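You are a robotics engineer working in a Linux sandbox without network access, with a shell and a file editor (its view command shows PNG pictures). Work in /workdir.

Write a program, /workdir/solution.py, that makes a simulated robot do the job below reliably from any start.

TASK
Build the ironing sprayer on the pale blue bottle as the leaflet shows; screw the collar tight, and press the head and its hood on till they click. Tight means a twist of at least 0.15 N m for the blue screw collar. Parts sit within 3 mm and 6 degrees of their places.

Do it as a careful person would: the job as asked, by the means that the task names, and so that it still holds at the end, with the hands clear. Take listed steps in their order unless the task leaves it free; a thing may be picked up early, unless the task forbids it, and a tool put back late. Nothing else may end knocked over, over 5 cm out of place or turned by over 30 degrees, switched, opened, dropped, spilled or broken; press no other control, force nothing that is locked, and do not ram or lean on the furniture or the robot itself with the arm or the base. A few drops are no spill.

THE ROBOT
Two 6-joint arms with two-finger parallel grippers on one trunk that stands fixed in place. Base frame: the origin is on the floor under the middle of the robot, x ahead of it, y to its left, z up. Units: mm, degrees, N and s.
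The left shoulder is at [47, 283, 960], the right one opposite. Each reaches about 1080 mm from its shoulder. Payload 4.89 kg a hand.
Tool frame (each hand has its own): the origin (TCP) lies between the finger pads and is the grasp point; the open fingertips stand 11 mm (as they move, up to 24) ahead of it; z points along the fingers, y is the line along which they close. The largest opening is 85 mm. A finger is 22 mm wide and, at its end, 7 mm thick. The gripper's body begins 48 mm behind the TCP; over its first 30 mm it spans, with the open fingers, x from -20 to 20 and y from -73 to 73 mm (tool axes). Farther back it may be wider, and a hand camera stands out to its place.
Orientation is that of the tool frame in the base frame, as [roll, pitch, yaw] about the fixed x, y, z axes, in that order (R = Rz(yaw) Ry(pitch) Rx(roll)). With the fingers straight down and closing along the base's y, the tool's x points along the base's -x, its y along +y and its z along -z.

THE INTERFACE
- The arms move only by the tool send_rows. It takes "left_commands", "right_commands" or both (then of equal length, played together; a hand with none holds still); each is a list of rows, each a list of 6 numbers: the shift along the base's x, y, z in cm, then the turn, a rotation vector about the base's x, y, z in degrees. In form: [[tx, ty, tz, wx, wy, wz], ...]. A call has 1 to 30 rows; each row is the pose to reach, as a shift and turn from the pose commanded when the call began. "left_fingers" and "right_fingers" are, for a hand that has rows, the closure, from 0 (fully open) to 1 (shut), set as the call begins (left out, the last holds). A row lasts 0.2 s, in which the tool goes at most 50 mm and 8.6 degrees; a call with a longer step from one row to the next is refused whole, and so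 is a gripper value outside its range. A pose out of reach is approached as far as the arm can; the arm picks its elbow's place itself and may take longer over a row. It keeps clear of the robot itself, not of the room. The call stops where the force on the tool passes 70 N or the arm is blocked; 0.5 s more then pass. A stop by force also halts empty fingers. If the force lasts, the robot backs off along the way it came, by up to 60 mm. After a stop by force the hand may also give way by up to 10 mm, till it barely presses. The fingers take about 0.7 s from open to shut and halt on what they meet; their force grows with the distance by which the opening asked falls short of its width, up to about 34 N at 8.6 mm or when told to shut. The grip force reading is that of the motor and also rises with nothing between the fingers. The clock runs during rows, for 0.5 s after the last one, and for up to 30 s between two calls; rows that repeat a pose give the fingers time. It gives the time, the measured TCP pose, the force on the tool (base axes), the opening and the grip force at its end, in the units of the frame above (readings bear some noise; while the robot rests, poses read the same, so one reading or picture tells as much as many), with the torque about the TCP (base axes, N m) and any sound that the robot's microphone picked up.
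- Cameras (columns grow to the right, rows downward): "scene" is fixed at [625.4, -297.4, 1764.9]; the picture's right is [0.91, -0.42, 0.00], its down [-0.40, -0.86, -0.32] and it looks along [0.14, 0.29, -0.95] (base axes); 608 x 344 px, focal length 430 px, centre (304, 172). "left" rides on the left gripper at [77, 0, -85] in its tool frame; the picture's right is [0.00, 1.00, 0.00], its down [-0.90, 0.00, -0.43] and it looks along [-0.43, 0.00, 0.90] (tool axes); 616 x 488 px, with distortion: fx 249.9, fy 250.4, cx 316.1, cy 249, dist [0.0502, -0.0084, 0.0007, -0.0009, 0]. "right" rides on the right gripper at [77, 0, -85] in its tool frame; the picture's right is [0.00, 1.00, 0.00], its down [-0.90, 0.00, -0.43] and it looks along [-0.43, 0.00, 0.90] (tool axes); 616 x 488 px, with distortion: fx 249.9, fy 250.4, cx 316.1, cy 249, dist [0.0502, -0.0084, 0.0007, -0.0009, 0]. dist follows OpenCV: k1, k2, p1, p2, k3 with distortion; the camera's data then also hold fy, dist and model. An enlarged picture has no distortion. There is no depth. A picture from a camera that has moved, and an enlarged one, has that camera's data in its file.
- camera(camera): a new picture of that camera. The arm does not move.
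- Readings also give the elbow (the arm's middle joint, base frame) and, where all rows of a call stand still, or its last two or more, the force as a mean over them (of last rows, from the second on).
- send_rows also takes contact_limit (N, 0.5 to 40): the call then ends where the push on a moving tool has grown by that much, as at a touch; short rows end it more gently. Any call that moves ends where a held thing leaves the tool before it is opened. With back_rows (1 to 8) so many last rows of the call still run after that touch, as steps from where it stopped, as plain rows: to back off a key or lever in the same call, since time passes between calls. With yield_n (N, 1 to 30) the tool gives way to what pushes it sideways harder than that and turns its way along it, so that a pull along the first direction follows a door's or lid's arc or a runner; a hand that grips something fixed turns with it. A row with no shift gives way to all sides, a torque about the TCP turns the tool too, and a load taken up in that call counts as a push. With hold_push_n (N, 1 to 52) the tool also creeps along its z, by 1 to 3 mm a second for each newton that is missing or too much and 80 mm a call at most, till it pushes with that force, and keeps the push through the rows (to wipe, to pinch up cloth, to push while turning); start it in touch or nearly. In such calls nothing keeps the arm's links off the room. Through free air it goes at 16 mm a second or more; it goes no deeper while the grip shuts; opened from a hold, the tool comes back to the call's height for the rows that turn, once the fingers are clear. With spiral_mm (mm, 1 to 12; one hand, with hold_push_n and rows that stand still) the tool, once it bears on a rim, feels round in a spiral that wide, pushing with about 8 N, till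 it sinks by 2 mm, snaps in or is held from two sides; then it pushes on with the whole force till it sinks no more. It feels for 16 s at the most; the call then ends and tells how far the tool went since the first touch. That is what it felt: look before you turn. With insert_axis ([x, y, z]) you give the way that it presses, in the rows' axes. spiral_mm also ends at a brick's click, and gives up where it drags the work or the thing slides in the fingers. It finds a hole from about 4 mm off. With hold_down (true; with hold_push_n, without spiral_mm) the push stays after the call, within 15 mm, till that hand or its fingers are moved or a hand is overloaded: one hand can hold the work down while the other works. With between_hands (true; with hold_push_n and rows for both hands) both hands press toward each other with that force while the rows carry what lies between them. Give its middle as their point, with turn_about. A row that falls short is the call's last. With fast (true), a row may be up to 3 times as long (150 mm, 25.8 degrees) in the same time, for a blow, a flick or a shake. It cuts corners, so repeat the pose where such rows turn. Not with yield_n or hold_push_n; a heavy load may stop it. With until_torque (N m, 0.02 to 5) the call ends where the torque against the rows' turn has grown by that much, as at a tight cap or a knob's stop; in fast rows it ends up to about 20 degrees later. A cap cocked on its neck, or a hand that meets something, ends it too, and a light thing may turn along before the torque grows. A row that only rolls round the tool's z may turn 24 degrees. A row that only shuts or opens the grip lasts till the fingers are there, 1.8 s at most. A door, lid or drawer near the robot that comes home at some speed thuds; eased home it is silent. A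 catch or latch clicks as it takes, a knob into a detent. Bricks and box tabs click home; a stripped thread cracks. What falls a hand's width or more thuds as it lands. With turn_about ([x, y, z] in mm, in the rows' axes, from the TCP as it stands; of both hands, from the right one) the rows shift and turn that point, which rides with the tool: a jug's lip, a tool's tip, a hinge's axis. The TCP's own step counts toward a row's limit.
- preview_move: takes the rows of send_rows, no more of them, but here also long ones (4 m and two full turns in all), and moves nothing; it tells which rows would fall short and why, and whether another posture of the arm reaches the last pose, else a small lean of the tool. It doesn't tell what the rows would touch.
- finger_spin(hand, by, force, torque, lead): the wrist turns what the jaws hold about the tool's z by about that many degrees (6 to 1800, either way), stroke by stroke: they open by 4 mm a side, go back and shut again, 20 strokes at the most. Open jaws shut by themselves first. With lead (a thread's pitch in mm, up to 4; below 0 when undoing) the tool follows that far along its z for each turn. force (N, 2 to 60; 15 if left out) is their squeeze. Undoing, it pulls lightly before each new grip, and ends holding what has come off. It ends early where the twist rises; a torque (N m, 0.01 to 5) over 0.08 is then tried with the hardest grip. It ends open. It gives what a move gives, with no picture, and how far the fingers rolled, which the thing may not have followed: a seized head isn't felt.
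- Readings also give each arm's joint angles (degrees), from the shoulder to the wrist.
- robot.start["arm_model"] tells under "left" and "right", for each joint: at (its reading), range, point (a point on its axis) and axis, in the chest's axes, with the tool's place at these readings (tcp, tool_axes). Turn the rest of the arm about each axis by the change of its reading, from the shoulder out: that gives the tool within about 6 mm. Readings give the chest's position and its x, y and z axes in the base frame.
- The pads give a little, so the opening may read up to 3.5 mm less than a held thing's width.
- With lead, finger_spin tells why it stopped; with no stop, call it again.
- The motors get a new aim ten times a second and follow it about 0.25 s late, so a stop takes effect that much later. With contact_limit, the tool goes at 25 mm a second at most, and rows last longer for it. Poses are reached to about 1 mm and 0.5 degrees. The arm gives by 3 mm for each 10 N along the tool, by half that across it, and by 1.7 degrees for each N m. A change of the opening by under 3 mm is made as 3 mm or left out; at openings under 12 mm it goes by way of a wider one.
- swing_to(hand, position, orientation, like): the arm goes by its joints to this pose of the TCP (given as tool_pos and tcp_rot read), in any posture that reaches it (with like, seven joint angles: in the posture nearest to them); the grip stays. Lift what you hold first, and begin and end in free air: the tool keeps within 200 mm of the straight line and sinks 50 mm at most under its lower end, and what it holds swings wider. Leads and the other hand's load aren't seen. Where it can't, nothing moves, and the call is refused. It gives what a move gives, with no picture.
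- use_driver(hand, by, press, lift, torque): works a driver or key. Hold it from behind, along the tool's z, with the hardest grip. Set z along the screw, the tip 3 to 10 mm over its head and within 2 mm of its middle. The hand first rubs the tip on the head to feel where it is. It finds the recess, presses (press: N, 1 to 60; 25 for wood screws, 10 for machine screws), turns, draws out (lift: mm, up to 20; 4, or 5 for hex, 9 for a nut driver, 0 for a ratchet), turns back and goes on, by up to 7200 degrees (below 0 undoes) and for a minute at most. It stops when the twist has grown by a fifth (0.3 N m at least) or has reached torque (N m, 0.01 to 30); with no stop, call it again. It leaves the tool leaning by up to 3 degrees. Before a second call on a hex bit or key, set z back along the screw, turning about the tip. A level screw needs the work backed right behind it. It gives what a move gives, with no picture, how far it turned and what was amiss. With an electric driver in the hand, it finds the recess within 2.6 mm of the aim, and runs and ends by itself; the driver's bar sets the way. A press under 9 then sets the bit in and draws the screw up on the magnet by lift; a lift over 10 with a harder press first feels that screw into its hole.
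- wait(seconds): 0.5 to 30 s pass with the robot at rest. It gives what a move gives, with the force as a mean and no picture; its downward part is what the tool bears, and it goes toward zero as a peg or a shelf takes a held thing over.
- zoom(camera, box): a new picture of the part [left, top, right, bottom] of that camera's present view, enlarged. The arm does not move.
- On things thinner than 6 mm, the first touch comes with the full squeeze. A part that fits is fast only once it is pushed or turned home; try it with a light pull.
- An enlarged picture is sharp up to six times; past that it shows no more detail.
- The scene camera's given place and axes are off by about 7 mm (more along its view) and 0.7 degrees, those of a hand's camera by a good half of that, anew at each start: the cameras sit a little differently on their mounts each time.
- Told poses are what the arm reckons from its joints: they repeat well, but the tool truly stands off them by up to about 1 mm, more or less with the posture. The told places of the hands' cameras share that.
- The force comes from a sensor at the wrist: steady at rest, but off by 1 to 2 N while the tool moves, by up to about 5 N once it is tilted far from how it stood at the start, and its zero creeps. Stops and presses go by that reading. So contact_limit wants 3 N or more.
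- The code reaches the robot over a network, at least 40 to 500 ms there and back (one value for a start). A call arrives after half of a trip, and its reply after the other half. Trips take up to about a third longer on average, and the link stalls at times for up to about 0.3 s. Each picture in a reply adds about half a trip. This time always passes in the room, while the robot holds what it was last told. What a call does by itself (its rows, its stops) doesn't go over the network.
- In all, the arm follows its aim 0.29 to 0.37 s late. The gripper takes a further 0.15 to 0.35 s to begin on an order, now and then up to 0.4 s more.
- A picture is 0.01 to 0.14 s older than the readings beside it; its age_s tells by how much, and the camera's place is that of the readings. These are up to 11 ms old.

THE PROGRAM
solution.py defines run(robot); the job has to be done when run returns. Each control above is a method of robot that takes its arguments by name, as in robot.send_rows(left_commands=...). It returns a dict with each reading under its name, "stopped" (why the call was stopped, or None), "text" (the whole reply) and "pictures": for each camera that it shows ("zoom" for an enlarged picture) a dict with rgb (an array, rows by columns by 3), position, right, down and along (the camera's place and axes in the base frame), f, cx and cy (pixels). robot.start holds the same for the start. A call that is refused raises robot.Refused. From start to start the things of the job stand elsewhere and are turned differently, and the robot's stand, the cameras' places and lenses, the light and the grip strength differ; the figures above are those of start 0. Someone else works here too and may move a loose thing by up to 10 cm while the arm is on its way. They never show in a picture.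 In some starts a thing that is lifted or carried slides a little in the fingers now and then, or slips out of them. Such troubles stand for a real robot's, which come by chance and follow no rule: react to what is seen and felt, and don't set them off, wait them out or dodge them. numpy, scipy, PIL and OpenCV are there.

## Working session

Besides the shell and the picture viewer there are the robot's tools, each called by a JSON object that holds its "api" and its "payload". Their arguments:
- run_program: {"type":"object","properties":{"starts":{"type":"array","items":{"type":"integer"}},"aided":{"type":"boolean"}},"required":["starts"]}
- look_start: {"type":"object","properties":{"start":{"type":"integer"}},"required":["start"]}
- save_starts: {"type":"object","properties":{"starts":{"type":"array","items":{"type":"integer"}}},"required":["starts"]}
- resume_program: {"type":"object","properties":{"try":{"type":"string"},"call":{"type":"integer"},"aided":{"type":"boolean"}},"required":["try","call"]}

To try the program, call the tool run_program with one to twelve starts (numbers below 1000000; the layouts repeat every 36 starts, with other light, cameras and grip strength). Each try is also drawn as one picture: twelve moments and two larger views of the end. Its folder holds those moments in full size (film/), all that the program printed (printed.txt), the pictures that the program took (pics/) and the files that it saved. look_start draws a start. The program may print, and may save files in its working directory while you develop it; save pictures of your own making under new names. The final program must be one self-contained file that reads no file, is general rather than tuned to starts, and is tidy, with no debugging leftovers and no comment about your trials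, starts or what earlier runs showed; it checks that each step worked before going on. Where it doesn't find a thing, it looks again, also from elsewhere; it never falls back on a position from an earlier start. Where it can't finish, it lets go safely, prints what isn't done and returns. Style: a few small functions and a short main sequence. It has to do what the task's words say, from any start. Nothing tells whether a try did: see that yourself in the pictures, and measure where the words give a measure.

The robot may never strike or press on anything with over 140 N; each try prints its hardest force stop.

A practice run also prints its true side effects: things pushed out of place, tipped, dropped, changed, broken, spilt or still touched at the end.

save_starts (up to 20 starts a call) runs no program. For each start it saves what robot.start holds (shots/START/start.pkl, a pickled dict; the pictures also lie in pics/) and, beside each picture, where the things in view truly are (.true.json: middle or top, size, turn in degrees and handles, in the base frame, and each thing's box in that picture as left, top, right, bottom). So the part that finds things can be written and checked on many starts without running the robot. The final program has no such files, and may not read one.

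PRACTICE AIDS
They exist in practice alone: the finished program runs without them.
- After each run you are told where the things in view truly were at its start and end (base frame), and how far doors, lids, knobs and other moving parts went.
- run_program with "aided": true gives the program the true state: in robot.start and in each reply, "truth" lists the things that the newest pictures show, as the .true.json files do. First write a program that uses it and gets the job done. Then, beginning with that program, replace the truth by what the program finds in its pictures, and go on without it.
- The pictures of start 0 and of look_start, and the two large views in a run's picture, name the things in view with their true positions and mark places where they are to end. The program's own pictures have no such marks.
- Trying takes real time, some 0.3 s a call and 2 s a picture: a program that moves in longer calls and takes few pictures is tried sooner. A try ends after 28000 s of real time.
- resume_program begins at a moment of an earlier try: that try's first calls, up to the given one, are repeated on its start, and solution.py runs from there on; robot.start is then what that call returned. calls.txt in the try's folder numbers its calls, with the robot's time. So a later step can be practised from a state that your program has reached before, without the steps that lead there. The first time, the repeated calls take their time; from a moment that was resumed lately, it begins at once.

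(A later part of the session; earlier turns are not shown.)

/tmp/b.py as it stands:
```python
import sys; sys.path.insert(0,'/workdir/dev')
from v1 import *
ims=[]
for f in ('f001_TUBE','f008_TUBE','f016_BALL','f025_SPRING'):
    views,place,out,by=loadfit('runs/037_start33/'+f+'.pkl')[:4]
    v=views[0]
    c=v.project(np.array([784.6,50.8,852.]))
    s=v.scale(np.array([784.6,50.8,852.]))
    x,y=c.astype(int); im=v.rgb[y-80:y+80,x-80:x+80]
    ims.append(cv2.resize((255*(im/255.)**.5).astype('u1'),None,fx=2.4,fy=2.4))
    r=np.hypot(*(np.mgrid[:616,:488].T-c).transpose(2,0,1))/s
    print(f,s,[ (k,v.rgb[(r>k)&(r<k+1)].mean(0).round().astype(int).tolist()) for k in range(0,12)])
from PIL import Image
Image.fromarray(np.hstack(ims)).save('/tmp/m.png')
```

View /tmp/m.png

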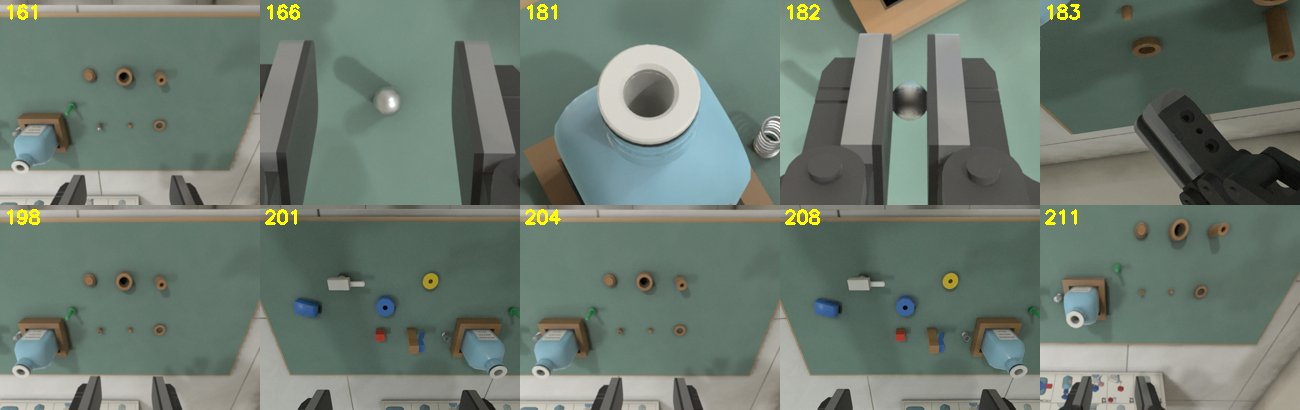

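```bash
cd /workdir; cat dev/a.py
```

```text
"""Build the ironing sprayer. Lengths are in mm, angles in degrees, poses are 4 x 4 matrices."""
from collections import Counter, namedtuple
from functools import lru_cache
from itertools import cycle, product

import cv2
import numpy as np
from scipy.ndimage import map_coordinates, maximum_filter1d
from scipy.optimize import least_squares
from scipy.spatial import ConvexHull
from scipy.spatial.transform import Rotation


class Trouble(Exception):
    """A step did not come out as it should."""


class InPlace(Exception):
    """A part that was looked for is in its place already."""


# ---------------------------------------------------------------- poses

def pose(position=(0, 0, 0), rotation=None):
    result = np.eye(4)
    result[:3, 3] = position
    if rotation is not None:
        result[:3, :3] = rotation
    return result


def turn(vector):
    return Rotation.from_rotvec(vector, degrees=True).as_matrix()


def turn_vector(rotation):
    return Rotation.from_matrix(rotation).as_rotvec(degrees=True)


def spin(yaw):
    return turn([0, 0, yaw])


def tipped(pitch, roll=0.0):
    return pose(rotation=turn([roll, pitch, 0]))


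def attitude(yaw, lean=0.0):
    """Fingers down; a positive lean swings the camera up over the fingertips."""
    return spin(yaw) @ turn([0, lean, 0]) @ np.diag([-1.0, 1.0, -1.0])


def apply(frame, points):
    return np.asarray(points, float) @ frame[:3, :3].T + frame[:3, 3]


def shifted(frame, shift):
    return pose(frame[:3, 3] + shift, frame[:3, :3])


def raised(frame, height):
    return shifted(frame, [0, 0, height])


def nudged(frame, change):
    """The frame shifted by change[:3] and turned about its origin by change[3:]."""
    return pose(frame[:3, 3] + change[:3], turn(change[3:]) @ frame[:3, :3])


def wrap(angle):
    return (angle + 180) % 360 - 180


def heading(vector):
    return np.degrees(np.arctan2(vector[1], vector[0]))


def tilt(frame):
    return np.degrees(np.arccos(np.clip(frame[2, 2], -1, 1)))


inv = np.linalg.inv
norm = np.linalg.norm


# ---------------------------------------------------------------- shapes

def line(start, end, spacing=0.8):
    start, end = np.array(start, float), np.array(end, float)
    count = int(np.clip(norm(end - start) / spacing, 2, 40))
    points = start + np.outer((np.arange(count) + 0.5) / count, end - start)
    return np.c_[points, np.tile((end - start) / norm(end - start), (count, 1))]


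def ring(radius, height):
    a = np.linspace(0, 2 * np.pi, int(30 + 4 * radius), endpoint=False)
    return np.c_[radius * np.cos(a), radius * np.sin(a), height + 0 * a, -np.sin(a), np.cos(a), 0 * a]


class Lathe:
    """A round body: rows of (height, inner radius, outer radius), and its edges worth fitting."""

    def __init__(self, rows, rings, walls=()):
        self.rows, self.walls = np.array(rows, float), walls
        self.rings = [ring(*each) for each in rings]

    def edges(self, eye):
        sides = []
        for radius, low, high in self.walls:
            if norm(eye[:2]) > max(3 * radius, 0.3 * abs(eye[2])):
                for sign in (1, -1):
                    x, y, _ = spin(heading(eye) + sign * np.degrees(np.arccos(radius / norm(eye[:2]))))[:, 0] * radius
                    sides.append(line([x, y, low], [x, y, high]))
        return np.vstack(self.rings + sides)

    def holds(self, points):
        radius, z = norm(points[..., :2], axis=-1), points[..., 2]
        heights, inner, outer = self.rows.T
        return ((z > heights[0]) & (z < heights[-1] - 0.1)
                & (radius > np.interp(z, heights, inner) + 0.1) & (radius < np.interp(z, heights, outer) - 0.1))


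class Ball:
    def __init__(self, radius):
        self.radius = radius

    def edges(self, eye):
        facing = Rotation.align_vectors([eye - [0, 0, self.radius]], [[0, 0, 1]])[0].as_matrix()
        outline = ring(self.radius, 0)
        return np.c_[outline[:, :3] @ facing.T + [0, 0, self.radius], outline[:, 3:] @ facing.T]

    def holds(self, points):
        return norm(points - [0, 0, self.radius], axis=-1) < self.radius - 0.2


class Hull:
    """A convex body along x: rows of (x, bottom, top, half width), grown all round by its edges' radius."""

    def __init__(self, rows, radius=0.0):
        corners = np.array([[x, y, z] for x, low, high, half in rows for y in (half, -half) for z in (low, high)])
        rounding = np.array([turn([0, up, 0])[:, 0] @ spin(yaw)
                             for up in range(-90, 91, 30) for yaw in range(0, 360, 30)])
        hull = ConvexHull((corners[:, None] + radius * rounding).reshape(-1, 3) if radius else corners)
        self.faces, self.low, self.high = np.unique(hull.equations.round(6), axis=0), hull.min_bound, hull.max_bound
        ridges = [(hull.points[np.delete(hull.simplices[face], k)], hull.equations[[face, beside]])
                  for face, others in enumerate(hull.neighbors) for k, beside in enumerate(others) if face < beside]
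        self.ridges = [(line(*ends), faces) for ends, faces in ridges if norm(ends[0] - ends[1]) > 2.5]

    def edges(self, eye):
        return np.vstack([points for points, faces in self.ridges if np.prod(faces @ [*eye, 1]) < 0])

    def holds(self, points):
        inside = ((points > self.low) & (points < self.high)).all(axis=-1)
        near = points[inside]
        inside[inside] = np.all([near @ face[:3] + face[3] < -0.1 for face in self.faces], axis=0)
        return inside


class Marks:
    """Lines on a body's flat face, which looks along z."""

    def __init__(self, *lines):
        self.lines = np.vstack(lines)

    def edges(self, eye):
        return self.lines if eye[2] > 0.2 * norm(eye) else self.lines[:0]

    def holds(self, points):
        return np.zeros(points.shape[:-1], bool)


class Group:
    """Shapes fixed to each other, each with its pose in the group."""

    def __init__(self, *members):
        self.members = [member if isinstance(member, tuple) else (member, pose()) for member in members]

    def edges(self, eye):
        found = [(shape.edges(apply(inv(place), eye)), place) for shape, place in self.members]
        return np.vstack([np.c_[apply(place, e[:, :3]), e[:, 3:] @ place[:3, :3].T] for e, place in found])

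    def holds(self, points):
        return np.any([shape.holds(apply(inv(place), points)) for shape, place in self.members], axis=0)


def block(x0, x1, half, z0, z1, radius=0.0):
    return Hull([(x, z0 + radius, z1 - radius, half - radius) for x in (x0 + radius, x1 - radius)], radius)


def slot(mouth, end, half, z):
    """The three sides of an opening in a flat face."""
    corners = [(mouth, half, z), (end, half, z), (end, -half, z), (mouth, -half, z)]
    return Marks(*[line(*ends) for ends in zip(corners, corners[1:])])


NECK = Lathe([(-22, 11.5, 13.85), (0, 11.5, 13.85)], [(11.5, 0), (13.85, 0)])
SEAL = Lathe([(0, 9.3, 11.2), (6, 9.3, 11.2), (6.1, 9.3, 13.9), (8, 9.3, 13.9), (8.5, 9.8, 13.9), (9, 10.3, 13.4)],
             [(13.9, 8.5), (13.9, 6.3), (10.3, 9), (11.2, 0), (9.3, 0)], [(11.2, 0, 6)])
BARREL = Lathe([(0, 3.4, 8.5), (3, 7, 9), (49, 7, 9), (49.1, 7, 13.9), (50.8, 7, 13.9), (51.5, 7.7, 13.9),
                (52, 8.2, 13.4)],
               [(13.9, 51.5), (13.9, 49.4), (8.2, 52), (7, 50.8), (8.5, 0)], [(9, 4, 48)])
TUBE = Lathe([(0, -1, 2.9), (72.4, -1, 2.9), (73.2, -1, 6.55), (78, 3, 6.55), (79.4, 4, 6.55), (80, 4.5, 6)],
             [(6.55, 79.4), (6.55, 73.3), (4.5, 80), (3.05, 78)], [(2.9, 3, 72), (6.55, 73.5, 79)])
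BALL = Ball(4.3)
GLEAM = Marks(ring(3.3, 7.1))  # Seen from above, the ball mirrors the mat outside this ring and the ceiling inside it.
SPRING = Lathe([(0, 5.3, 6.3), (24, 5.3, 6.3)], [(6.3, 23.3), (5.3, 0.7), (6.3, 0.5)], [(6.3, 0, 24)])
PISTON = Lathe([(0, -1, 5.5), (2, -1, 6.7), (9, -1, 6.7), (9.1, -1, 3.6), (43, -1, 3.6), (46, -1, 2.3)],
               [(6.7, 8.8), (6.7, 2), (2.3, 46), (3.6, 43)], [(3.6, 9, 43), (6.7, 2, 9)])
BUSH = Lathe([(0, 3.9, 6.6), (5, 3.9, 6.6), (5.1, 3.9, 13.9), (7.5, 3.9, 13.9), (8, 4.1, 13.4)],
             [(13.9, 7.5), (13.9, 5.2), (4, 7.9), (6.6, 0.3), (3.9, 0)], [(6.6, 1, 5)])
COLLAR = Lathe([(0, 15.8, 17.9), (1.5, 14.3, 17.9), (18.5, 14.3, 17.9), (18.6, 4.9, 17.5), (21, 4.9, 17.5),
                (21.5, 4.9, 17)],
               [(17.5, 21), (4.9, 21.5), (17.8, 0), (14.3, 1.5), (14.3, 18.5)], [(17.9, 0, 18)])
NOSE = Hull([(16, 14.5, 21.5, 3.5), (39.7, 14.5, 21.5, 3.5), (41.8, 15.5, 20.5, 2.5)])
HEAD = Group(block(-20, 16, 9, 9, 27, 2), NOSE, Lathe([(0, -1, 9), (9, -1, 9)], [(9, 0.4)], [(9, 0.5, 8.5)]))
BLADE = [(8, -4.8, 5, 7), (17.5, -3.4, 3.6, 7), (28.5, -1, 4.6, 6.8), (38.5, 3.2, 8.2, 6.6), (46.3, 9.7, 13.4, 6.4)]
TRIGGER = Group(block(-5, 5, 8, -8, 8), *[(Hull(rows), tipped(90)) for rows in zip(BLADE, BLADE[1:])])
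SOCKET = Marks(*[line(spin(yaw) @ [half, -half, 0], spin(yaw) @ [half, half, 0], 0.5)
                 for yaw in range(0, 360, 90) for half in (3.7, 4.85)])
SEAMS = [(Marks(line([16.6, -7.5, 8], [16.6, 7.5, 8], 0.5)), tipped(0, roll)) for roll in range(0, 360, 90)]
NOZZLE = Group(block(0, 18.8, 8, -8, 8), (SOCKET, tipped(-90)), (Marks(ring(3.6, 19.3)), tipped(90)), *SEAMS)
HOOD = Group(Hull([(-19.5, 6.6, 15.4, 10.5), (-16.1, 2, 19.8, 10.5), (0.6, 2, 21.6, 10.5), (17.6, 2, 19.7, 10.5)], 2),
             (slot(-18, 16, 9.35, 0), tipped(180)), (slot(-1, -18.3, 9.35, 19.6), tipped(90)))


# ---------------------------------------------------------------- seeing

CAMERA = pose([76.7, 0, -84.8], np.array([[0, 1, 0], [-0.9039, 0, -0.4278], [-0.4278, 0, 0.9039]]).T)


def fingertip(width):
    """How far the fingertips stand ahead of the TCP at this opening."""
    return np.sqrt(57.5 ** 2 - (width / 2 - 5.5) ** 2) - 33


def finger_shape(width):
    """The fingers and their links, as far as they hide things from a camera (tool frame)."""
    tip = fingertip(width)
    boxes = [(11.3, -0.3, 7.5, tip - 38, tip + 0.3), (8, 7, 14, tip - 38, tip - 3), (20, -3, 30, tip - 90, tip - 33),
             (20, -width / 2 - 1, 0, -90, -48)]
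    return Group(*[(block(-x, x, (far - near) / 2, low, high), pose([0, side * (width + near + far) / 2, 0]))
                   for x, near, far, low, high in boxes for side in (1, -1)])


class View:
    """An enlarged (so undistorted) picture with the pose of its camera."""

    def __init__(self, picture, tool, camera, screens):
        self.rgb, self.tool, self.camera, self.screens = picture["rgb"], tool, camera, screens
        self.focal, self.centre = picture["f"], np.array([picture["cx"], picture["cy"]]) - 0.5
        self.image = cv2.GaussianBlur(np.log(self.rgb + np.float32(20)), (0, 0), 1.3)
        self.slope = np.stack(np.gradient(self.image, axis=(1, 0)), axis=-1)
        self.grain = max(float(np.median(norm(self.slope[::4, ::4, :, 0], axis=-1))), 0.002)

    @property
    def eye(self):
        return self.camera[:3, 3]

    def project(self, points):
        seen = apply(inv(self.camera), points)
        return self.centre + self.focal * seen[..., :2] / seen[..., 2:]

    def point(self, pixel, height):
        """Where the ray through a pixel meets the level plane at this height."""
        pixel = (np.asarray(pixel, float) - self.centre) / self.focal
        ray = np.concatenate([pixel, np.ones_like(pixel[..., :1])], axis=-1) @ self.camera[:3, :3].T
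        return self.eye + ray * (height - self.eye[2]) / ray[..., 2:]

    def scale(self, point):
        return self.focal / apply(inv(self.camera), point)[2]

    def outline(self, shape, place, screens=()):
        """The shape's unhidden edge points (its own frame), their pixels and their normals in the picture."""
        edges = shape.edges(apply(inv(place), self.eye))
        points = apply(place, edges[:, :3])
        toward = (self.eye - points) / norm(self.eye - points, axis=1, keepdims=True)
        rays = points[:, None] + toward[:, None] * np.geomspace(0.5, 90, 45)[:, None]
        keep = np.ones(len(points), bool)
        for body, where in [(shape, place), *self.screens, *screens]:
            keep &= ~body.holds(apply(inv(where), rays)).any(axis=1)
        pixels = self.project(points)
        along = self.project(points + 0.01 * edges[:, 3:] @ place[:3, :3].T) - pixels
        keep &= norm(along, axis=1) > 0.002 * self.scale(place[:3, 3])
        normals = along[:, ::-1] * [1, -1] / (norm(along, axis=1, keepdims=True) + 1e-12)
        return edges[keep, :3], pixels[keep], normals[keep]

    def support(self, pixels, normals, shifts):
        """For each shift of an outline: how much of it then lies on edges of the picture."""
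        codes, back = np.unique(np.rint(shifts / 2) @ [1, 1j], return_inverse=True)
        every = len(pixels) // 150 + 1
        spots = np.rint(pixels[::every] + 2 * np.c_[codes.real, codes.imag][:, None]).astype(int)
        spots = np.clip(spots, 0, np.array(self.rgb.shape[1::-1]) - 1)
        across = norm(np.einsum("spck,pk->spc", self.slope[spots[..., 1], spots[..., 0]], normals[::every]), axis=-1)
        return every * (across / (across + 8 * self.grain)).sum(axis=1)[back]

    def nearest_edges(self, pixels, normals, span):
        """For each outline point: the offset of the clearest edge near it, and how far that stands out of the grain."""
        steps = np.arange(-np.ceil(span) - 1, np.ceil(span) + 1.1, 0.5)
        spots = pixels[:, None] + steps[:, None] * normals[:, None]
        colours = np.stack([map_coordinates(self.image[..., c], [spots[..., 1], spots[..., 0]], order=1, mode="nearest")
                            for c in range(3)], axis=-1)
        slope, steps = norm(colours[:, 2:] - colours[:, :-2], axis=-1), steps[1:-1]
        before, peak, after = slope[:, :-2], slope[:, 1:-1], slope[:, 2:]
        merit = (peak >= before) * (peak >= after) * peak * np.exp(-0.5 * (steps[1:-1] / span) ** 2)
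        at = np.arange(len(pixels)), merit.argmax(axis=1)
        fine = 0.25 * (before - after)[at] / ((before - 2 * peak + after)[at] - 1e-9)
        return steps[1:-1][at[1]] + np.clip(fine, -0.5, 0.5), peak[at] / self.grain * (merit[at] > 0)

    def evidence(self, shape, place, screens):
        """The length of clear edges that a pose accounts for, less the length of its outline that lies on none."""
        _, pixels, normals = self.outline(shape, place, screens)
        _, contrast = self.nearest_edges(pixels, normals, 0.45 * self.scale(place[:3, 3]))
        return np.sum(contrast / (contrast + 12) - 0.45)


def matches(shape, place, view, span, screens=()):
    """Edge points of the shape with the picture's edges that they belong to; span is in mm."""
    points, pixels, normals = view.outline(shape, place, screens)
    offsets, contrast = view.nearest_edges(pixels, normals, max(2.0, span * view.scale(place[:3, 3])))
    return points, pixels + offsets[:, None] * normals, normals, np.clip((contrast - 2) / 4, 0, 1)


def misfit(place, view, match):
    points, found, normals, trust = match
    return ((view.project(apply(place, points)) - found) * normals).sum(axis=1) * trust


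def best_shift(shape, views, place, ranges, screens):
    """The shift, within the columns of `ranges` either way, that lays the shape best on the pictures' edges."""
    step = 2.5 / max(view.scale(place[:3, 3]) for view in views)
    counts = np.minimum(norm(ranges, axis=0) // step, 40)
    grid = np.stack(np.meshgrid(*[np.arange(-n, n + 1) / max(n, 1) for n in counts]), axis=-1).reshape(-1, 3)
    shifts, support = grid @ ranges.T, np.zeros(len(grid))
    for view in views:
        points, pixels, normals = view.outline(shape, place, screens)
        if len(points):
            middle = apply(place, points.mean(axis=0))
            support += view.support(pixels, normals, view.project(middle + shifts) - view.project(middle))
    return shifts[np.argmax((support + 1) * (1 - 0.05 * norm(grid, axis=1) ** 2))]


def fit(shape, views, place, give, reach=0.0, screens=(), axes=np.eye(3)):
    """Fit a shape to one or two pictures; give is the doubt along and about the axes. Returns the pose and a score
    from 0 to 1. Two cameras never quite agree across their lines of sight; there the first one is believed."""
    basis = np.kron(np.eye(2), axes) * give
    if reach:
        place = shifted(place, best_shift(shape, views, place, basis[:3, :3] * reach / max(give[:3]), screens))
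    basis = basis[:, np.flatnonzero(give)]
    skew = np.cross(views[0].eye - place[:3, 3], views[-1].eye - place[:3, 3])
    skew /= norm(skew) + 1
    values = np.zeros(basis.shape[1] + 1)

    def places(v):
        return [nudged(shifted(place, k * v[-1] * skew), basis @ v[:-1]) for k in range(len(views))]

    for span in (0.9, 0.5, 0.3, 0.2):
        found = [matches(shape, each, view, span, screens) for each, view in zip(places(values), views)]

        def residuals(v):
            errors = np.concatenate([misfit(*each) for each in zip(places(v), views, found)])
            return np.r_[errors / (1 + (errors / (5 * span)) ** 2) ** 0.4, 3 * v]

        values = least_squares(residuals, values, method="lm", max_nfev=60).x
    good = [match[3] * (abs(misfit(each, view, match)) < max(1.2, 0.25 * view.scale(place[:3, 3])))
            for each, view, match in zip(places(values), views, found)]
    return places(values)[0], float(sum(map(np.sum, good)) / max(sum(map(len, good)), 20))


def best_fit(fits, enough):
    """The best of some (pose, score) pairs; none are drawn after one that is good enough."""
    tried = []
    for each in fits:
        tried.append(each)
        if each[1] > enough:
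            break
    return max(tried, key=lambda each: each[1], default=(None, 0))
```

```bash
cd /workdir; cat dev/b.py
```

```text
# ---------------------------------------------------------------- the arms

STRETCH = 812


class Hand:
    """One arm with its gripper and camera. It may hold a part: load is its grip on it, and ready tells
    whether the part can be mounted with that grip."""

    def __init__(self, robot, side):
        self.robot, self.side = robot, side
        self.sign = 1 if side == "left" else -1
        self.base = np.array(robot.start["chest position"]) + [60, 420 * self.sign, 0]
        self.parking = pose([460, 350 * self.sign, 1110], attitude(-40 * self.sign, -15))
        self.mount, self.bias = CAMERA, np.zeros(3)
        self.other, self.elbow_room = None, np.inf
        self.part, self.load, self.ready, self.clicked = None, None, False, False
        self.read(robot.start)
        self.aim = self.tool

    def read(self, reply):
        rotation = Rotation.from_euler("xyz", reply[self.side + "_tcp_rot"], degrees=True).as_matrix()
        self.tool = pose(reply[self.side + "_tool_pos"] + self.bias, rotation)
        self.width, self.squeeze = reply[self.side + "_grip_width"], reply[self.side + "_grasp_force"]
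        self.text = reply["text"]

    def posture(self, tool):
        """The arm's heading, the way from its shoulder to its wrist, and the last joint's angle for a tool pose."""
        wrist = apply(tool, [0, 0, -242]) - self.base
        bearing = heading(wrist) + self.sign * np.degrees(np.arcsin(min(1, 134 / norm(wrist[:2]))))
        across = spin(bearing)[:, 1]
        link = np.cross(tool[:3, 2], across)
        link /= norm(link)
        wrist = wrist - 100 * link
        last = np.degrees(np.arctan2(np.cross(tool[:3, 0], -link) @ tool[:3, 2], -link @ tool[:3, 0]))
        return bearing, wrist - across * (wrist @ across), last

    def reaches(self, tool, spare=9):
        """Whether the arm gets there with its forearm clear of the board and of the furniture beside it."""
        _, wrist, last = self.posture(tool)
        _, y, z = self.base + wrist
        is_clear = self.sign * y < self.elbow_room and z > MAT_HEIGHT + 85
        return is_clear and norm(wrist) < STRETCH - spare and abs(last) < 169

    def within_reach(self, tool):
        """The pose, drawn toward the shoulder if it lies too far out."""
        wrist = self.posture(tool)[1]
        return shifted(tool, -wrist * [1, 1, 0] * max(0, norm(wrist) - STRETCH) * norm(wrist) / norm(wrist[:2]) ** 2)

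    def yaw(self, tool):
        """The tool's yaw, counted on from the arm's heading so that it follows the last joint."""
        bearing = self.posture(tool)[0]
        return bearing + wrap(heading(tool[:3, 1]) - 90 - bearing)

    def between(self, start, end, step):
        """Poses from start to end; the turn about the vertical goes the way the last joint allows."""
        yaws = self.yaw(start), self.yaw(end)
        leans = [spin(-yaw) @ tool[:3, :3] for yaw, tool in zip(yaws, (start, end))]
        swing, shift = turn_vector(leans[1] @ leans[0].T), end[:3, 3] - start[:3, 3]
        count = int(max(norm(shift) / step, np.hypot(yaws[1] - yaws[0], norm(swing)) / 7.5)) + 1
        poses = [pose(start[:3, 3] + shift * k, spin(np.interp(k, (0, 1), yaws)) @ turn(swing * k) @ leans[0])
                 for k in np.arange(1, count + 1) / count]
        poses = [self.within_reach(each) for each in poses]
        longest = max(norm(a[:3, 3] - b[:3, 3]) for a, b in zip([start] + poses, poses))
        return poses if longest < 48 or step < 3 else self.between(start, end, step * 0.7)

    def play(self, poses, **options):
        """Run through the poses. Returns whether a limit among the options ended the move."""
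        for first in range(0, len(poses), 22):
            batch = poses[first:first + 22]
            rows = [[*(p[:3, 3] - self.aim[:3, 3]) / 10, *turn_vector(p[:3, :3] @ self.aim[:3, :3].T)] for p in batch]
            reply = self.robot.send_rows(**{self.side + "_commands": np.round(rows, 4).tolist()}, **options)
            self.read(reply)
            self.other.read(reply)
            stop = reply["stopped"]
            self.aim = self.tool if stop or "out of reach" in self.text else batch[-1]
            self.clicked |= "snap" in self.text
            if "thud" in self.text or stop and "asked" not in stop:
                raise Trouble(stop or "something fell")
            if stop:
                return True
        return False

    def move(self, *goals, step=36.0, **options):
        poses = [self.aim]
        for goal in goals:
            poses += self.between(poses[-1], self.within_reach(goal), step)
        return self.play(poses[1:] + poses[-1:], **options)

    def travel(self, goal, height=1000):
        """Go to a pose by way of the free air above the board."""
        self.aim = self.tool
        self.move(*[raised(each, max(0, height - each[2, 3])) for each in (self.aim, goal)], goal)

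    def park(self):
        if norm(self.tool - self.parking) > 10:
            self.travel(self.parking, 1030)

    def settle(self, goal):
        """Go to a pose close by and correct what the joints leave over."""
        self.move(goal, step=15)
        for _ in range(2):
            error = np.r_[goal[:3, 3] - self.tool[:3, 3], turn_vector(goal[:3, :3] @ self.tool[:3, :3].T)]
            if norm(error[:3]) < 0.4 and norm(error[3:]) < 0.5:
                break
            self.play([nudged(self.aim, 0.8 * error)] * 2)

    def glide(self, goal, **options):
        """Move slowly from a settled pose, keeping its correction."""
        return self.move(shifted(self.aim, goal[:3, 3] - self.tool[:3, 3]), step=3, **options)

    def twist(self):
        """The torque about the vertical, read at rest: in motion the reading is rough."""
        return np.mean([self.robot.wait(seconds=0.5)[self.side + "_torque"][2] for _ in range(3)])

    def open_to(self, width):
        self.play([self.aim] * 2, **{self.side + "_fingers": float(np.clip(1 - width / 85.5, 0, 1))})

    def release(self, lift, wider=11):
        """Open the fingers a little and go up."""
        self.part, self.load, self.ready = None, None, False
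        self.open_to(self.width + wider)
        self.move(raised(self.aim, lift), step=15)

    def look(self, point, size):
        """A picture that shows at least `size` mm around the point."""
        seen = apply(inv(self.tool @ self.mount), point)
        u, v = np.array([316, 249]) + 250 * seen[:2] / seen[2]
        half = np.clip(250 * size / seen[2], 41, 244) * np.array([616 / 488, 1])
        u, v = np.clip([u, v], half, [616, 488] - half)
        box = np.round([u - half[0], v - half[1], u + half[0], v + half[1]]).tolist()
        picture = self.robot.zoom(camera=self.side, box=box)["pictures"]["zoom"]
        axes = np.array([picture["right"], picture["down"], picture["along"]]).T
        tool = pose(self.tool[:3, 3], Rotation.from_matrix(axes @ CAMERA[:3, :3].T).as_matrix())
        screens = [(finger_shape(hand.width), hand.tool) for hand in (self, self.other)]
        return View(picture, tool, tool @ self.mount, screens)

    def look_with_both(self, point, size):
        return [self.look(point, size), self.other.look(point, size)]

    def vantage(self, point, yaw, lean, distance, above=0.0):
        """The tool pose from which the camera sees the point `above` degrees off its axis, away from the fingers."""
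        rotation = attitude(yaw, lean)
        ray = apply(self.mount, distance * turn([above, 0, 0])[:, 2])
        return pose(np.asarray(point) - rotation @ ray, rotation)

    def toward(self, frame):
        return heading(frame[:3, 3] - self.base)

    def watch(self, rim, work_heading):
        """Stand off to the side of the other hand, which points along work_heading, and face the bottle's top."""
        self.open_to(85.5)
        self.travel(self.vantage(apply(rim, [0, 0, 25]), work_heading - 95 * self.sign, -42, 285), 1030)


def calibrate(hand, rim):
    """Find how the hand's camera sits on its mount from several views of the bottle's rim. Returns the rim's pose."""
    views, values = [], np.zeros(9)
    for yaw, lean, distance, above in ((-45, -38, 190, 5), (0, -45, 170, 10), (45, -35, 280, 5), (130, 38, 260, 10),
                                       (155, 35, 170, -10), (155, 42, 280, -10)):
        hand.move(hand.vantage(rim[:3, 3], hand.toward(rim) + hand.sign * yaw, lean, distance, above))
        views.append(hand.look(rim[:3, 3], 32))

    def residuals(values):
        for view in views:
            view.camera = view.tool @ CAMERA @ nudged(pose(), values[:6])
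        errors = [misfit(shifted(rim, values[6:]), view, match) for view, match in found]
        return np.r_[np.concatenate(errors), values[:3] / 4, values[3:6] / 0.4]

    def neck_in(view, doubt, reach):
        guess = shifted(rim, values[6:])
        starts = [shifted(guess, depth * doubt * view.camera[:3, 2]) for depth in (0, 1.5, -1.5, 3, -3, 4.5, -4.5)]
        return best_fit((fit(NECK, [view], start, [doubt] * 3 + [0] * 3, reach) for start in starts), 0.9)

    for doubt, reach, fewest in ((5, 18, 2), (3, 9, 3), (2, 4, 4), (1, 0, 5)):
        fits = [neck_in(view, doubt, reach) for view in views]
        found = [(view, matches(NECK, seen, view, 0.2)) for view, (seen, score) in zip(views, fits) if score > 0.65]
        if len(found) < fewest:
            raise Trouble("the bottle's neck is not seen clearly")
        values = least_squares(residuals, values, loss="soft_l1", f_scale=0.7).x
        residuals(values)
    hand.mount = CAMERA @ nudged(pose(), values[:6])
    return shifted(rim, values[6:])


@lru_cache(maxsize=None)
def gripper_points(width):
    """Points all over the gripper, its camera and its wrist (tool frame), as it opens by 9 mm from this width."""
    tip, half = fingertip(width), width / 2
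    boxes = [(-11, 11, half, half + 12, tip - 38, tip), (-8, 8, half + 12, half + 18.5, tip - 38, tip - 5),
             (-19, 19, half, half + 34.5, tip - 50, tip - 34), (-20, 20, 0, half / 2 + 50, -50, tip - 50),
             (-20, 20, 0, half / 4 + 63, -95, -50), (-38, 38, 0, 38, -200, -95), (-50, 50, 0, 50, -290, -200),
             (38, 98, 0, 15, -125, -81), (-60, -28, 0, 24, -125, -78)]
    points = []
    for box in boxes:
        spacing = 4 if box[4] > -40 else 9
        axes = [np.linspace(low, high, int((high - low) / spacing) + 2) for low, high in zip(box[::2], box[1::2])]
        points.append(np.stack(np.meshgrid(*axes), axis=-1).reshape(-1, 3))
    points = np.vstack(points)
    return np.vstack([points, points * [1, -1, 1]])


# ---------------------------------------------------------------- the parts and their board

MAT_HEIGHT = 762.0
RIM_HEIGHT = 125.0
ROD_TOP = 36.5
NOSE_HEADING = 89.0
TIGHT = 0.15  # N m

# Hues as log(red / green) and log(blue / green), taken against the mat's own.
HUES = {"mat": (0, 0), "grey": (0.19, 0.04), "wood": (0.42, -0.22), "wood's edge": (0.2, -0.12), "pale": (-0.07, 0.17),
        "blue": (-0.2, 0.42), "green": (-0.42, -0.3), "red": (0.95, -0.06), "yellow": (0.34, -0.8)}


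class Column:
    """Something fixed on the board: a square of this half side, grown by a radius, up to its top."""

    def __init__(self, x, y, half, radius, top):
        self.shape, self.place, self.half, self.radius, self.top = self, pose([x, y, 0]), half, radius, top
        grid = np.mgrid[-45:46, -45:46, top:top + 1].reshape(3, -1).T
        self.cloud = grid[self.holds(grid)]

    def holds(self, points):
        outside = norm(np.maximum(abs(points[..., :2]) - self.half, 0), axis=-1)
        return (outside <= self.radius) & (points[..., 2] <= self.top)


# The bottle in its pocket, and the holders of the parts.
FIXTURES = [Column(*each) for each in (
    (0, 0, 42, 0, 28), (0, 0, 17, 12, 85), (0, 0, 0, 29, 102), (0, 0, 0, 16, 125), (-120, 110, 0, 11, 14),
    (-120, 175, 0, 15, 23), (-120, 240, 0, 8.5, 40), (-15, 120, 0, 4, 15), (-15, 185, 0, 4, 11), (-15, 250, 0, 12.5, 7),
    (-120, -110, 0, 6, 13), (-120, -269, 0, 8, 24), (-10, -137.5, 9, 0, 76), (-10, -205, 9, 0, 14))]
POST = block(-23.5, -5.5, 9, -63, 12.5)

Grip = namedtuple("Grip", "tool width askew", defaults=[False])


def pad_grip(point, width, yaw, lean, pad=(-11, 0)):
    """The grip that lays a spot of the pads (across the finger, back from its tip) on a point."""
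    rotation = attitude(yaw, lean)
    return Grip(pose(np.asarray(point) - rotation @ [pad[0], 0, fingertip(width) - pad[1]], rotation), width)


def corner_grips(width, contact, *setbacks):
    """Grips on a round part with the pads' corners, which touch it from a given height up."""
    return [pad_grip([-back, 0, contact - back * np.tan(np.radians(lean))], width, 180, lean)
            for back in setbacks for lean in (35, 45, 22)]


class Part:
    """look: its hue and range of shades. stand: its holder on the board, if it has one.
    seat: its place on the rim, or on the head for the head's own parts.
    rests: the ways in which it can lie on the mat, and grips: those that it is mounted with; the best come first."""

    def __init__(self, name, shape, look, stand, seat, squeeze, rests, grips):
        self.name, self.shape, (self.hue, self.shade) = name, shape, look
        self.stand, self.seat = stand and pose(stand, spin(90)), pose(seat)
        self.squeeze, self.grips = squeeze, grips
        grid = np.mgrid[-25:45:0.6, -18.3:18.4:0.6, -48.3:82:0.9].reshape(3, -1).T
        inside = grid[shape.holds(grid)]
        self.cloud = inside[np.random.default_rng(0).permutation(len(inside))[:3000]]
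        self.low, self.high = inside.min(axis=0), inside.max(axis=0)
        self.middle, self.size = (self.low + self.high) / 2, norm(self.high - self.low) / 2
        self.rests = [raised(rest, 0.3 - apply(rest, inside)[:, 2].min()) for rest in rests]
        self.round = isinstance(shape, (Lathe, Ball))

    def spins_freely(self, place):
        return self.round and abs(place[2, 2]) > 0.9

    def alike(self, place):
        """The poses that cannot be told from this one."""
        if self.spins_freely(place):
            return [place @ pose(rotation=spin(yaw)) for yaw in range(0, 360, 6)]
        if self.shape is SPRING:
            return [place, place @ pose(2 * self.middle * [0, 0, 1]) @ tipped(0, 180)]
        return [place @ tipped(0, roll) for roll in range(0, 360, 90)] if self.shape is NOZZLE else [place]


DARK, ANY, LIGHT = (-3, -0.25), (-3, 3), (0.1, 3)
UP, ON_EDGE, OVER, SIDES = tipped(0), tipped(78), tipped(180), [tipped(0, 90), tipped(0, -90)]
seal = Part("seal", SEAL, ("grey", DARK), (-120, 110, 8), (0, 0, -6), 3.5,
            [UP, tipped(66), ON_EDGE, OVER], corner_grips(27.8, 3, 0.8))
barrel = Part("barrel", BARREL, ("grey", LIGHT), (-120, 175, 0), (0, 0, -46), 5,
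              [UP, tipped(84), OVER], corner_grips(27.8, 41, 4, 9))
tube = Part("dip tube", TUBE, ("grey", LIGHT), (-120, 240, 0), (0, 0, -113.5), 5,
            [tipped(87)], corner_grips(13.1, 69, 3.5, 11))
ball = Part("ball", BALL, ("grey", ANY), (-15, 120, 15.7), (0, 0, -36.8), 3.5,
< truncated lines 289-934 >
...t(hand, poses):
    """Grip the collar hard and turn it pose by pose, until it takes twice the twist asked for or proves to run free.
    Returns the greatest twist met."""
    idle, twists = hand.twist(), []
    hand.open_to(20)
    check_hold(hand, 35.8)
    for each in poses:
        hand.play([each] * 2)
        twists.append(hand.twist() - idle)
        if twists[-1] > 2 * TIGHT or len(twists) > 3 and twists[-1] < 0.06:
            break
    return max(twists)


def screw_collar(bench, part):
    """Run the collar down stroke by stroke. Where it gets stiff or seems to be down, try to draw it tight."""
    hand = min(bench.hands, key=lambda hand: norm((bench.rim[:3, 3] - hand.base)[:2]))
    toward, height, stiff = hand.toward(bench.rim), 0.0, False

    def at(yaw, height):
        return pose(apply(bench.rim, [0, 0, height + 28.5]), attitude(toward + yaw, -35))

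    sweep = next((yaw for yaw in (45, 40, 35, 30) if hand.reaches(at(yaw, 20)) and hand.reaches(at(-yaw, 20))), 20)
    hand.other.watch(bench.rim, toward + 5 * hand.sign)
    hand.open_to(47)
    hand.travel(at(sweep, 30))
    for stroke in range(36):
        if stroke % 3 == 0 or stiff:
            height = collar_height(bench, [hand.other.look(apply(bench.rim, [0, 0, height + 10]), 30)], height)
        hand.open_to(47)
        hand.settle(at(sweep, height))
        twist = draw_tight(hand, [at(yaw, height) for yaw in range(sweep - 3, -sweep, -3)]) if stiff else 0
        if twist > 1.5 * TIGHT:
            break
        hand.open_to(28)
        check_hold(hand, 35.8)
        height = max(height - sweep / 60, part.seat[2, 3])
        stiff = hand.move(at(-sweep, height), until_torque=0.27) or height == part.seat[2, 3]
    else:
        raise Trouble("the collar does not get tight")
    hand.move(raised(pose(at(0, height)[:3, 3], spin(3) @ hand.tool[:3, :3]), -6), step=1.5, contact_limit=5)
    hand.release(45)
    if abs(collar_height(bench, hand.look_with_both(bench.rim[:3, 3], 30), height) - part.seat[2, 3]) > 2:
        raise Trouble("the collar is stuck before it is down")
    print(f"The collar is down and took a twist of {twist:.2f} N m.")


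def collar_height(bench, views, guess):
    seen, score = fit(COLLAR, views, raised(bench.rim, guess), [1, 1, 2, 1, 1, 0], 4)
    if score < 0.35:
        raise Trouble("the collar is not seen")
    return seen[2, 3] - bench.rim[2, 3]


# ---------------------------------------------------------------- the head and its parts

def head_pose(bench, yaw):
    return pose(apply(bench.rim, head.seat[:3, 3]), spin(yaw))


def working_heading(bench, hand):
    """The heading for the nose while a hand puts parts on it: as near the leaflet's as the arm's reach allows."""
    grip = trigger.grips[-1 if hand is bench.left else 1]

    def strain(yaw):
        _, wrist, last = hand.posture(head_pose(bench, yaw) @ pose([53, 0, 18]) @ grip.tool)
        return max(norm(wrist), STRETCH - 12) + 100 * (abs(last) > 162)

    return min(NOSE_HEADING + hand.sign * np.arange(0, 69, 3), key=strain)


def nose_heading(bench):
    return heading(bench.places[head][:3, 0])


def press_till_click(bench, hand, stroke):
    """Press the held part along a stroke until it is hard to move, ease off, and let go if it has clicked."""
    start, hand.clicked = hand.tool, False
    hand.move(shifted(hand.aim, stroke), step=2, contact_limit=26)
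    hand.move(pose(hand.tool[:3, 3] + [0, 0, 1], start[:3, :3]), step=4)
    if not hand.clicked:
        raise Trouble(f"the {hand.part.name} does not click on")
    let_go(bench, hand, 40)


def riders(bench):
    """The parts that sit loosely on the nose."""
    return [part for part in (trigger, nozzle) if part in bench.mounted]


def head_group(bench, parts):
    """The head, with its hood once that is on, and these parts on its nose."""
    body = Group(HEAD, (HOOD, hood.seat)) if hood in bench.mounted else HEAD
    return Group(body, *[(part.shape, shifted(part.seat, [bench.slack[part], 0, 0])) for part in parts])


def measure_head(bench, hand, screens=()):
    """Note where the head, which can swivel and nod, is just now, and how far the parts on its nose stand forward.
    A part that is missing from it has to be put on again."""
    views = hand.look_with_both(apply(bench.places[head], [12, 0, 16]), 44)
    whole, give, along = head_group(bench, riders(bench)), [1.5, 1.5, 1, 2, 2, 4], {}
    changes = sorted(product((0, 3, -3, 7, -7, 12, -12), (0, 3, -3, 6.5, 10, 14)), key=norm)
    starts = [(bench.places[head], 4)]
    starts += [(head_pose(bench, nose_heading(bench) + swivel) @ tipped(nod), 10) for swivel, nod in changes]
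    place, _ = best_fit((fit(whole, views, start, give, reach, screens) for start, reach in starts), 0.66)
    members = {part: (shape, place @ seat) for part, (shape, seat) in zip([head, *riders(bench)], whole.members)}
    for part, (shape, guess) in members.items():
        others = [member for each, member in members.items() if each is not part]
        found, score = fit(shape, views, guess, [3, 0.3, 0.3, 0.3, 1, 0.3], 10, [*screens, *others], place[:3, :3])
        if score < 0.35:
            bench.done = [step for step in bench.done if step.part is not part or part is head]
            raise Trouble(f"the {part.name} is not seen in its place")
        along[part] = (inv(place) @ found)[0, 3]
    bench.slack.update({part: along[part] - along[head] - part.seat[0, 3] for part in riders(bench)})
    place = place @ pose([along[head], 0, 0])
    bench.places[head], _ = fit(head_group(bench, riders(bench)), views, place, give, 0, screens)


def handle_head(bench, goal):
    """Grip the head lengthwise, which drives trigger and nozzle home, and bring it to a pose."""
    start = bench.places[head]
    back = -25.5 if hood in bench.mounted else -20
    front = 45.6 + bench.slack[nozzle] if nozzle in bench.mounted else 41.8
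    for lean, hand, side in product((-30, 30, -40, 40, -50, 50), bench.hands, (-90, 90)):
        grip = pad_grip([(back + front) / 2, 0, 18], front - back, side, lean, (0, 6))
        tools = [raised(place, lift) @ grip.tool for place in (start, goal) for lift in (30, 0)]
        if not hand.load and all(map(hand.reaches, tools)) and abs(hand.yaw(tools[1]) - hand.yaw(tools[3])) < 120:
            break
    else:
        raise Trouble("the head is out of reach")
    hand.other.park()
    hand.open_to(85.5)
    hand.travel(tools[0], 1030)
    if hand.glide(tools[1], contact_limit=5):
        raise Trouble("the fingers met something beside the head")
    hand.settle(tools[1])
    hand.open_to(grip.width - 5)
    change = np.r_[(goal - start)[:3, 3], turn_vector(goal[:3, :3] @ start[:3, :3].T)]
    hand.move(*[nudged(start, k * change) @ grip.tool for k in np.linspace(0, 1, int(norm(change) / 3) + 2)])
    hand.settle(tools[3])
    hand.release(45)
    bench.places[head] = goal


def set_straight(bench, yaw, tolerance):
    """See to it that the head is upright with its nose at this heading, and that the nozzle is home.
    The head is set a little back, as its weight tips the piston forward in its guide."""
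    goal = head_pose(bench, yaw)
    measure_head(bench, face_top(bench))
    for spare in (0, 0, 0, 2):
        error, loose = inv(goal) @ bench.places[head], bench.slack[nozzle] if nozzle in bench.mounted else 0
        if max(norm(turn_vector(error[:3, :3])), norm(error[:2, 3]) - 0.5, 2 * loose) < tolerance + spare:
            return
        handle_head(bench, goal @ tipped(-1.5))
        measure_head(bench, face_top(bench))
    raise Trouble("the head does not stay straight")


def press_head(bench, part):
    """Set the head on the piston's rod and press it down until it clicks."""
    hand = pick(bench, part, [(bench.right, part.grips[0])])
    seat = bench.seat(part)
    line_up(bench, hand, part, raised(seat, ROD_TOP + 4 - part.seat[2, 3]), 65)
    press_till_click(bench, hand, [0, 0, -36])
    bench.places[part] = seat


def offset_on_head(bench, hand, part):
    """Measure the head and the held part; returns the part's offset from its place, in the head's axes."""
    measure_head(bench, hand, [(part.shape, held_pose(hand))])
    measure_held(hand, part, [(head_group(bench, riders(bench)), bench.places[head])])
    return (inv(bench.seat(part)) @ held_pose(hand))[:3, 3]


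def off_seat(bench, hand, part, offset):
    """The tool pose that holds the part at an offset from its place on the head; tipped back if the arm is short."""
    tools = [bench.seat(part) @ pose(offset) @ tipped(-back) @ hand.load.tool for back in range(9)]
    return next((tool for tool in tools if hand.reaches(tool, 0)), tools[0])


def glide_to(bench, hand, part, offset, **options):
    return hand.glide(shifted(hand.tool, (bench.seat(part) @ pose(offset) - held_pose(hand))[:3, 3]), **options)


def grips_at_head(bench, part, lead):
    """The right hand works from behind the head, as steeply as its reach allows, and the left hand from the front."""
    behind, start = [grip for grip in part.grips if grip.tool[0, 2] > 0], bench.seat(head) @ part.seat @ pose(lead)
    handy = [grip for grip in behind if bench.right.reaches(start @ grip.tool)] or behind[-1:]
    return [(bench.right, grip) for grip in handy] + [(bench.left, grip) for grip in part.grips[len(behind):]]


def bring_to_head(bench, part, lead):
    """Pick up a part and hold it at the offset `lead` from its place on the head. Returns the hand."""
    hand = pick(bench, part, grips_at_head(bench, part, lead),
                prepare=lambda hand: set_straight(bench, working_heading(bench, hand), 4.5))
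    height = 62 if part is trigger else 35
    carry_to(bench, hand, bench.seat(part) @ pose([65 * hand.sign, 0, height]))
    offset_on_head(bench, hand, part)
    hand.move(off_seat(bench, hand, part, [lead[0], 0, height + 8]), off_seat(bench, hand, part, lead), step=15)
    return hand


def bottle_lean(bench, hand):
    """How far forward, along the nose, the bottle leans at the height of the head."""
    seat, axes = bench.rim @ collar.seat, spin(nose_heading(bench))
    place, _ = fit(COLLAR, [hand.look(apply(bench.rim, [0, 0, 5]), 40)], seat, [3, 0.3, 0.3, 0, 1, 0], 12, axes=axes)
    return 1.3 * (place - seat)[:3, 3] @ axes[:, 0]


def slide_on(bench, part):
    """Slide the trigger or the nozzle along the nose in stages. Where it catches, the bottle tips: back off and aim
    anew. Once the part is on the nose, the head gives way about its foot and takes on the part's attitude."""
    gap = 44.5 - part.low[0] - part.seat[0, 3]
    hand = bring_to_head(bench, part, [gap + 3, 0, 0])
    foot, upright = (bench.places[head] @ inv(head.seat))[:3, 3], bottle_lean(bench, hand.other)
    aims, wanted = cycle([(0, 0.4), (-0.4, 0.9), (0.4, 0), (0, 1.3), (0, -0.3)]), -np.inf
    try:
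        for stage in range(12):
            x, y, z = offset_on_head(bench, hand, part)
            if x < gap - 6 and np.hypot(y, z) > 4.5:
                break
            if x < 0.5 * stage:
                bench.slack[part] = x
                return let_go(bench, hand, 35)
            if x > wanted + 2.5:
                aim = next(aims)
            if x > gap - 6:
                hand.settle(off_seat(bench, hand, part, [gap, *aim]))
                x, wanted, track = gap, gap - 9, bench.seat(part)
            else:
                wanted, track = max(x - 10, -0.7), pose(foot, held_pose(hand)[:3, :3]) @ head.seat @ part.seat
            _, y, z = (inv(track) @ held_pose(hand))[:3, 3]
            hand.glide(shifted(hand.tool, track[:3, :3] @ [wanted - x, aim[0] - y, aim[1] - z]), contact_limit=5)
            tipping = upright - bottle_lean(bench, hand.other)
            if tipping > 0.7:
                hand.glide(shifted(hand.tool, track[:3, 0] * (tipping + 3 * (tipping > 1.5))))
        raise Trouble(f"the {part.name} does not go onto the nose")
    finally:
        if hand.load:
            x = (inv(bench.seat(part)) @ held_pose(hand))[0, 3]
            hand.glide(shifted(hand.tool, bench.places[head][:3, 0] * (gap + 3 - x)))


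def press_hood(bench, part):
    """Lower the hood a little behind its place so that its back wall clears the head, draw it forward and press.
    If its rim lands on the head, lift it and aim anew."""
    hand = bring_to_head(bench, part, [-1.5, 0, 25])
    for aim in ((-1.6, 0), (-2.2, 0), (-1.6, 1.2), (-1.6, -1.2)):
        offset_on_head(bench, hand, part)
        hand.settle(off_seat(bench, hand, part, [*aim, 20]))
        if not glide_to(bench, hand, part, [*aim, 8], contact_limit=4):
            glide_to(bench, hand, part, [0.2, 0, 4], contact_limit=4)
            return press_till_click(bench, hand, -25 * bench.places[head][:3, 2])
        glide_to(bench, hand, part, [*aim, 25])
    raise Trouble("the hood does not go over the head")


def square_up(bench, part):
    set_straight(bench, NOSE_HEADING, 2.2)


# ---------------------------------------------------------------- the job

Step = namedtuple("Step", "name action part")
STEPS = [*[Step(f"put on the {part.name}", lower_in, part) for part in PARTS[:8]],
         Step("screw the collar tight", screw_collar, collar), Step("press on the head", press_head, head),
         Step("slide on the trigger", slide_on, trigger), Step("slide on the nozzle", slide_on, nozzle),
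         Step("press on the hood", press_hood, hood), Step("set the head straight", square_up, head)]
TRIES = 9


def stand_back(bench, empty_handed):
    """Take both hands clear. Unless they are to be empty, a part that is held well stays in the hand."""
    for hand in bench.hands:
        if not (hand.load and is_held(hand, hand.load.width)):
            hand.release(30)
        elif empty_handed or not hand.ready:
            put_aside(bench, hand)
    for hand in bench.hands:
        hand.park()


def succeeds(action, *arguments):
    """Try an action and tell whether it came out well."""
    try:
        action(*arguments)
    except InPlace:
        pass
    except Exception as trouble:
        print("Trouble:", trouble)
        return False
    return True


def build(bench):
    """Take the steps in their order; one that fails is tried again from a clear start. Returns the steps left."""
    troubles = Counter()
    while (todo := [step for step in STEPS if step not in bench.done]) and troubles[todo[0]] < TRIES:
        step = todo[0]
        if succeeds(step.action, bench, step.part):
            bench.done.append(step)
            continue
        troubles[step] += 1
        if troubles[step] > 1:
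            bench.upset.add(step.part)
        if not succeeds(stand_back, bench, troubles[step] % 3 == 0):
            succeeds(stand_back, bench, troubles[step] % 3 == 0)
    return todo


def run(robot):
    bench = Bench(robot)
    left_over = build(bench) if succeeds(find_board, bench) else STEPS
    succeeds(stand_back, bench, True)
    print("Not done: " + "; ".join(step.name for step in left_over) if left_over else "The sprayer is built.")
```

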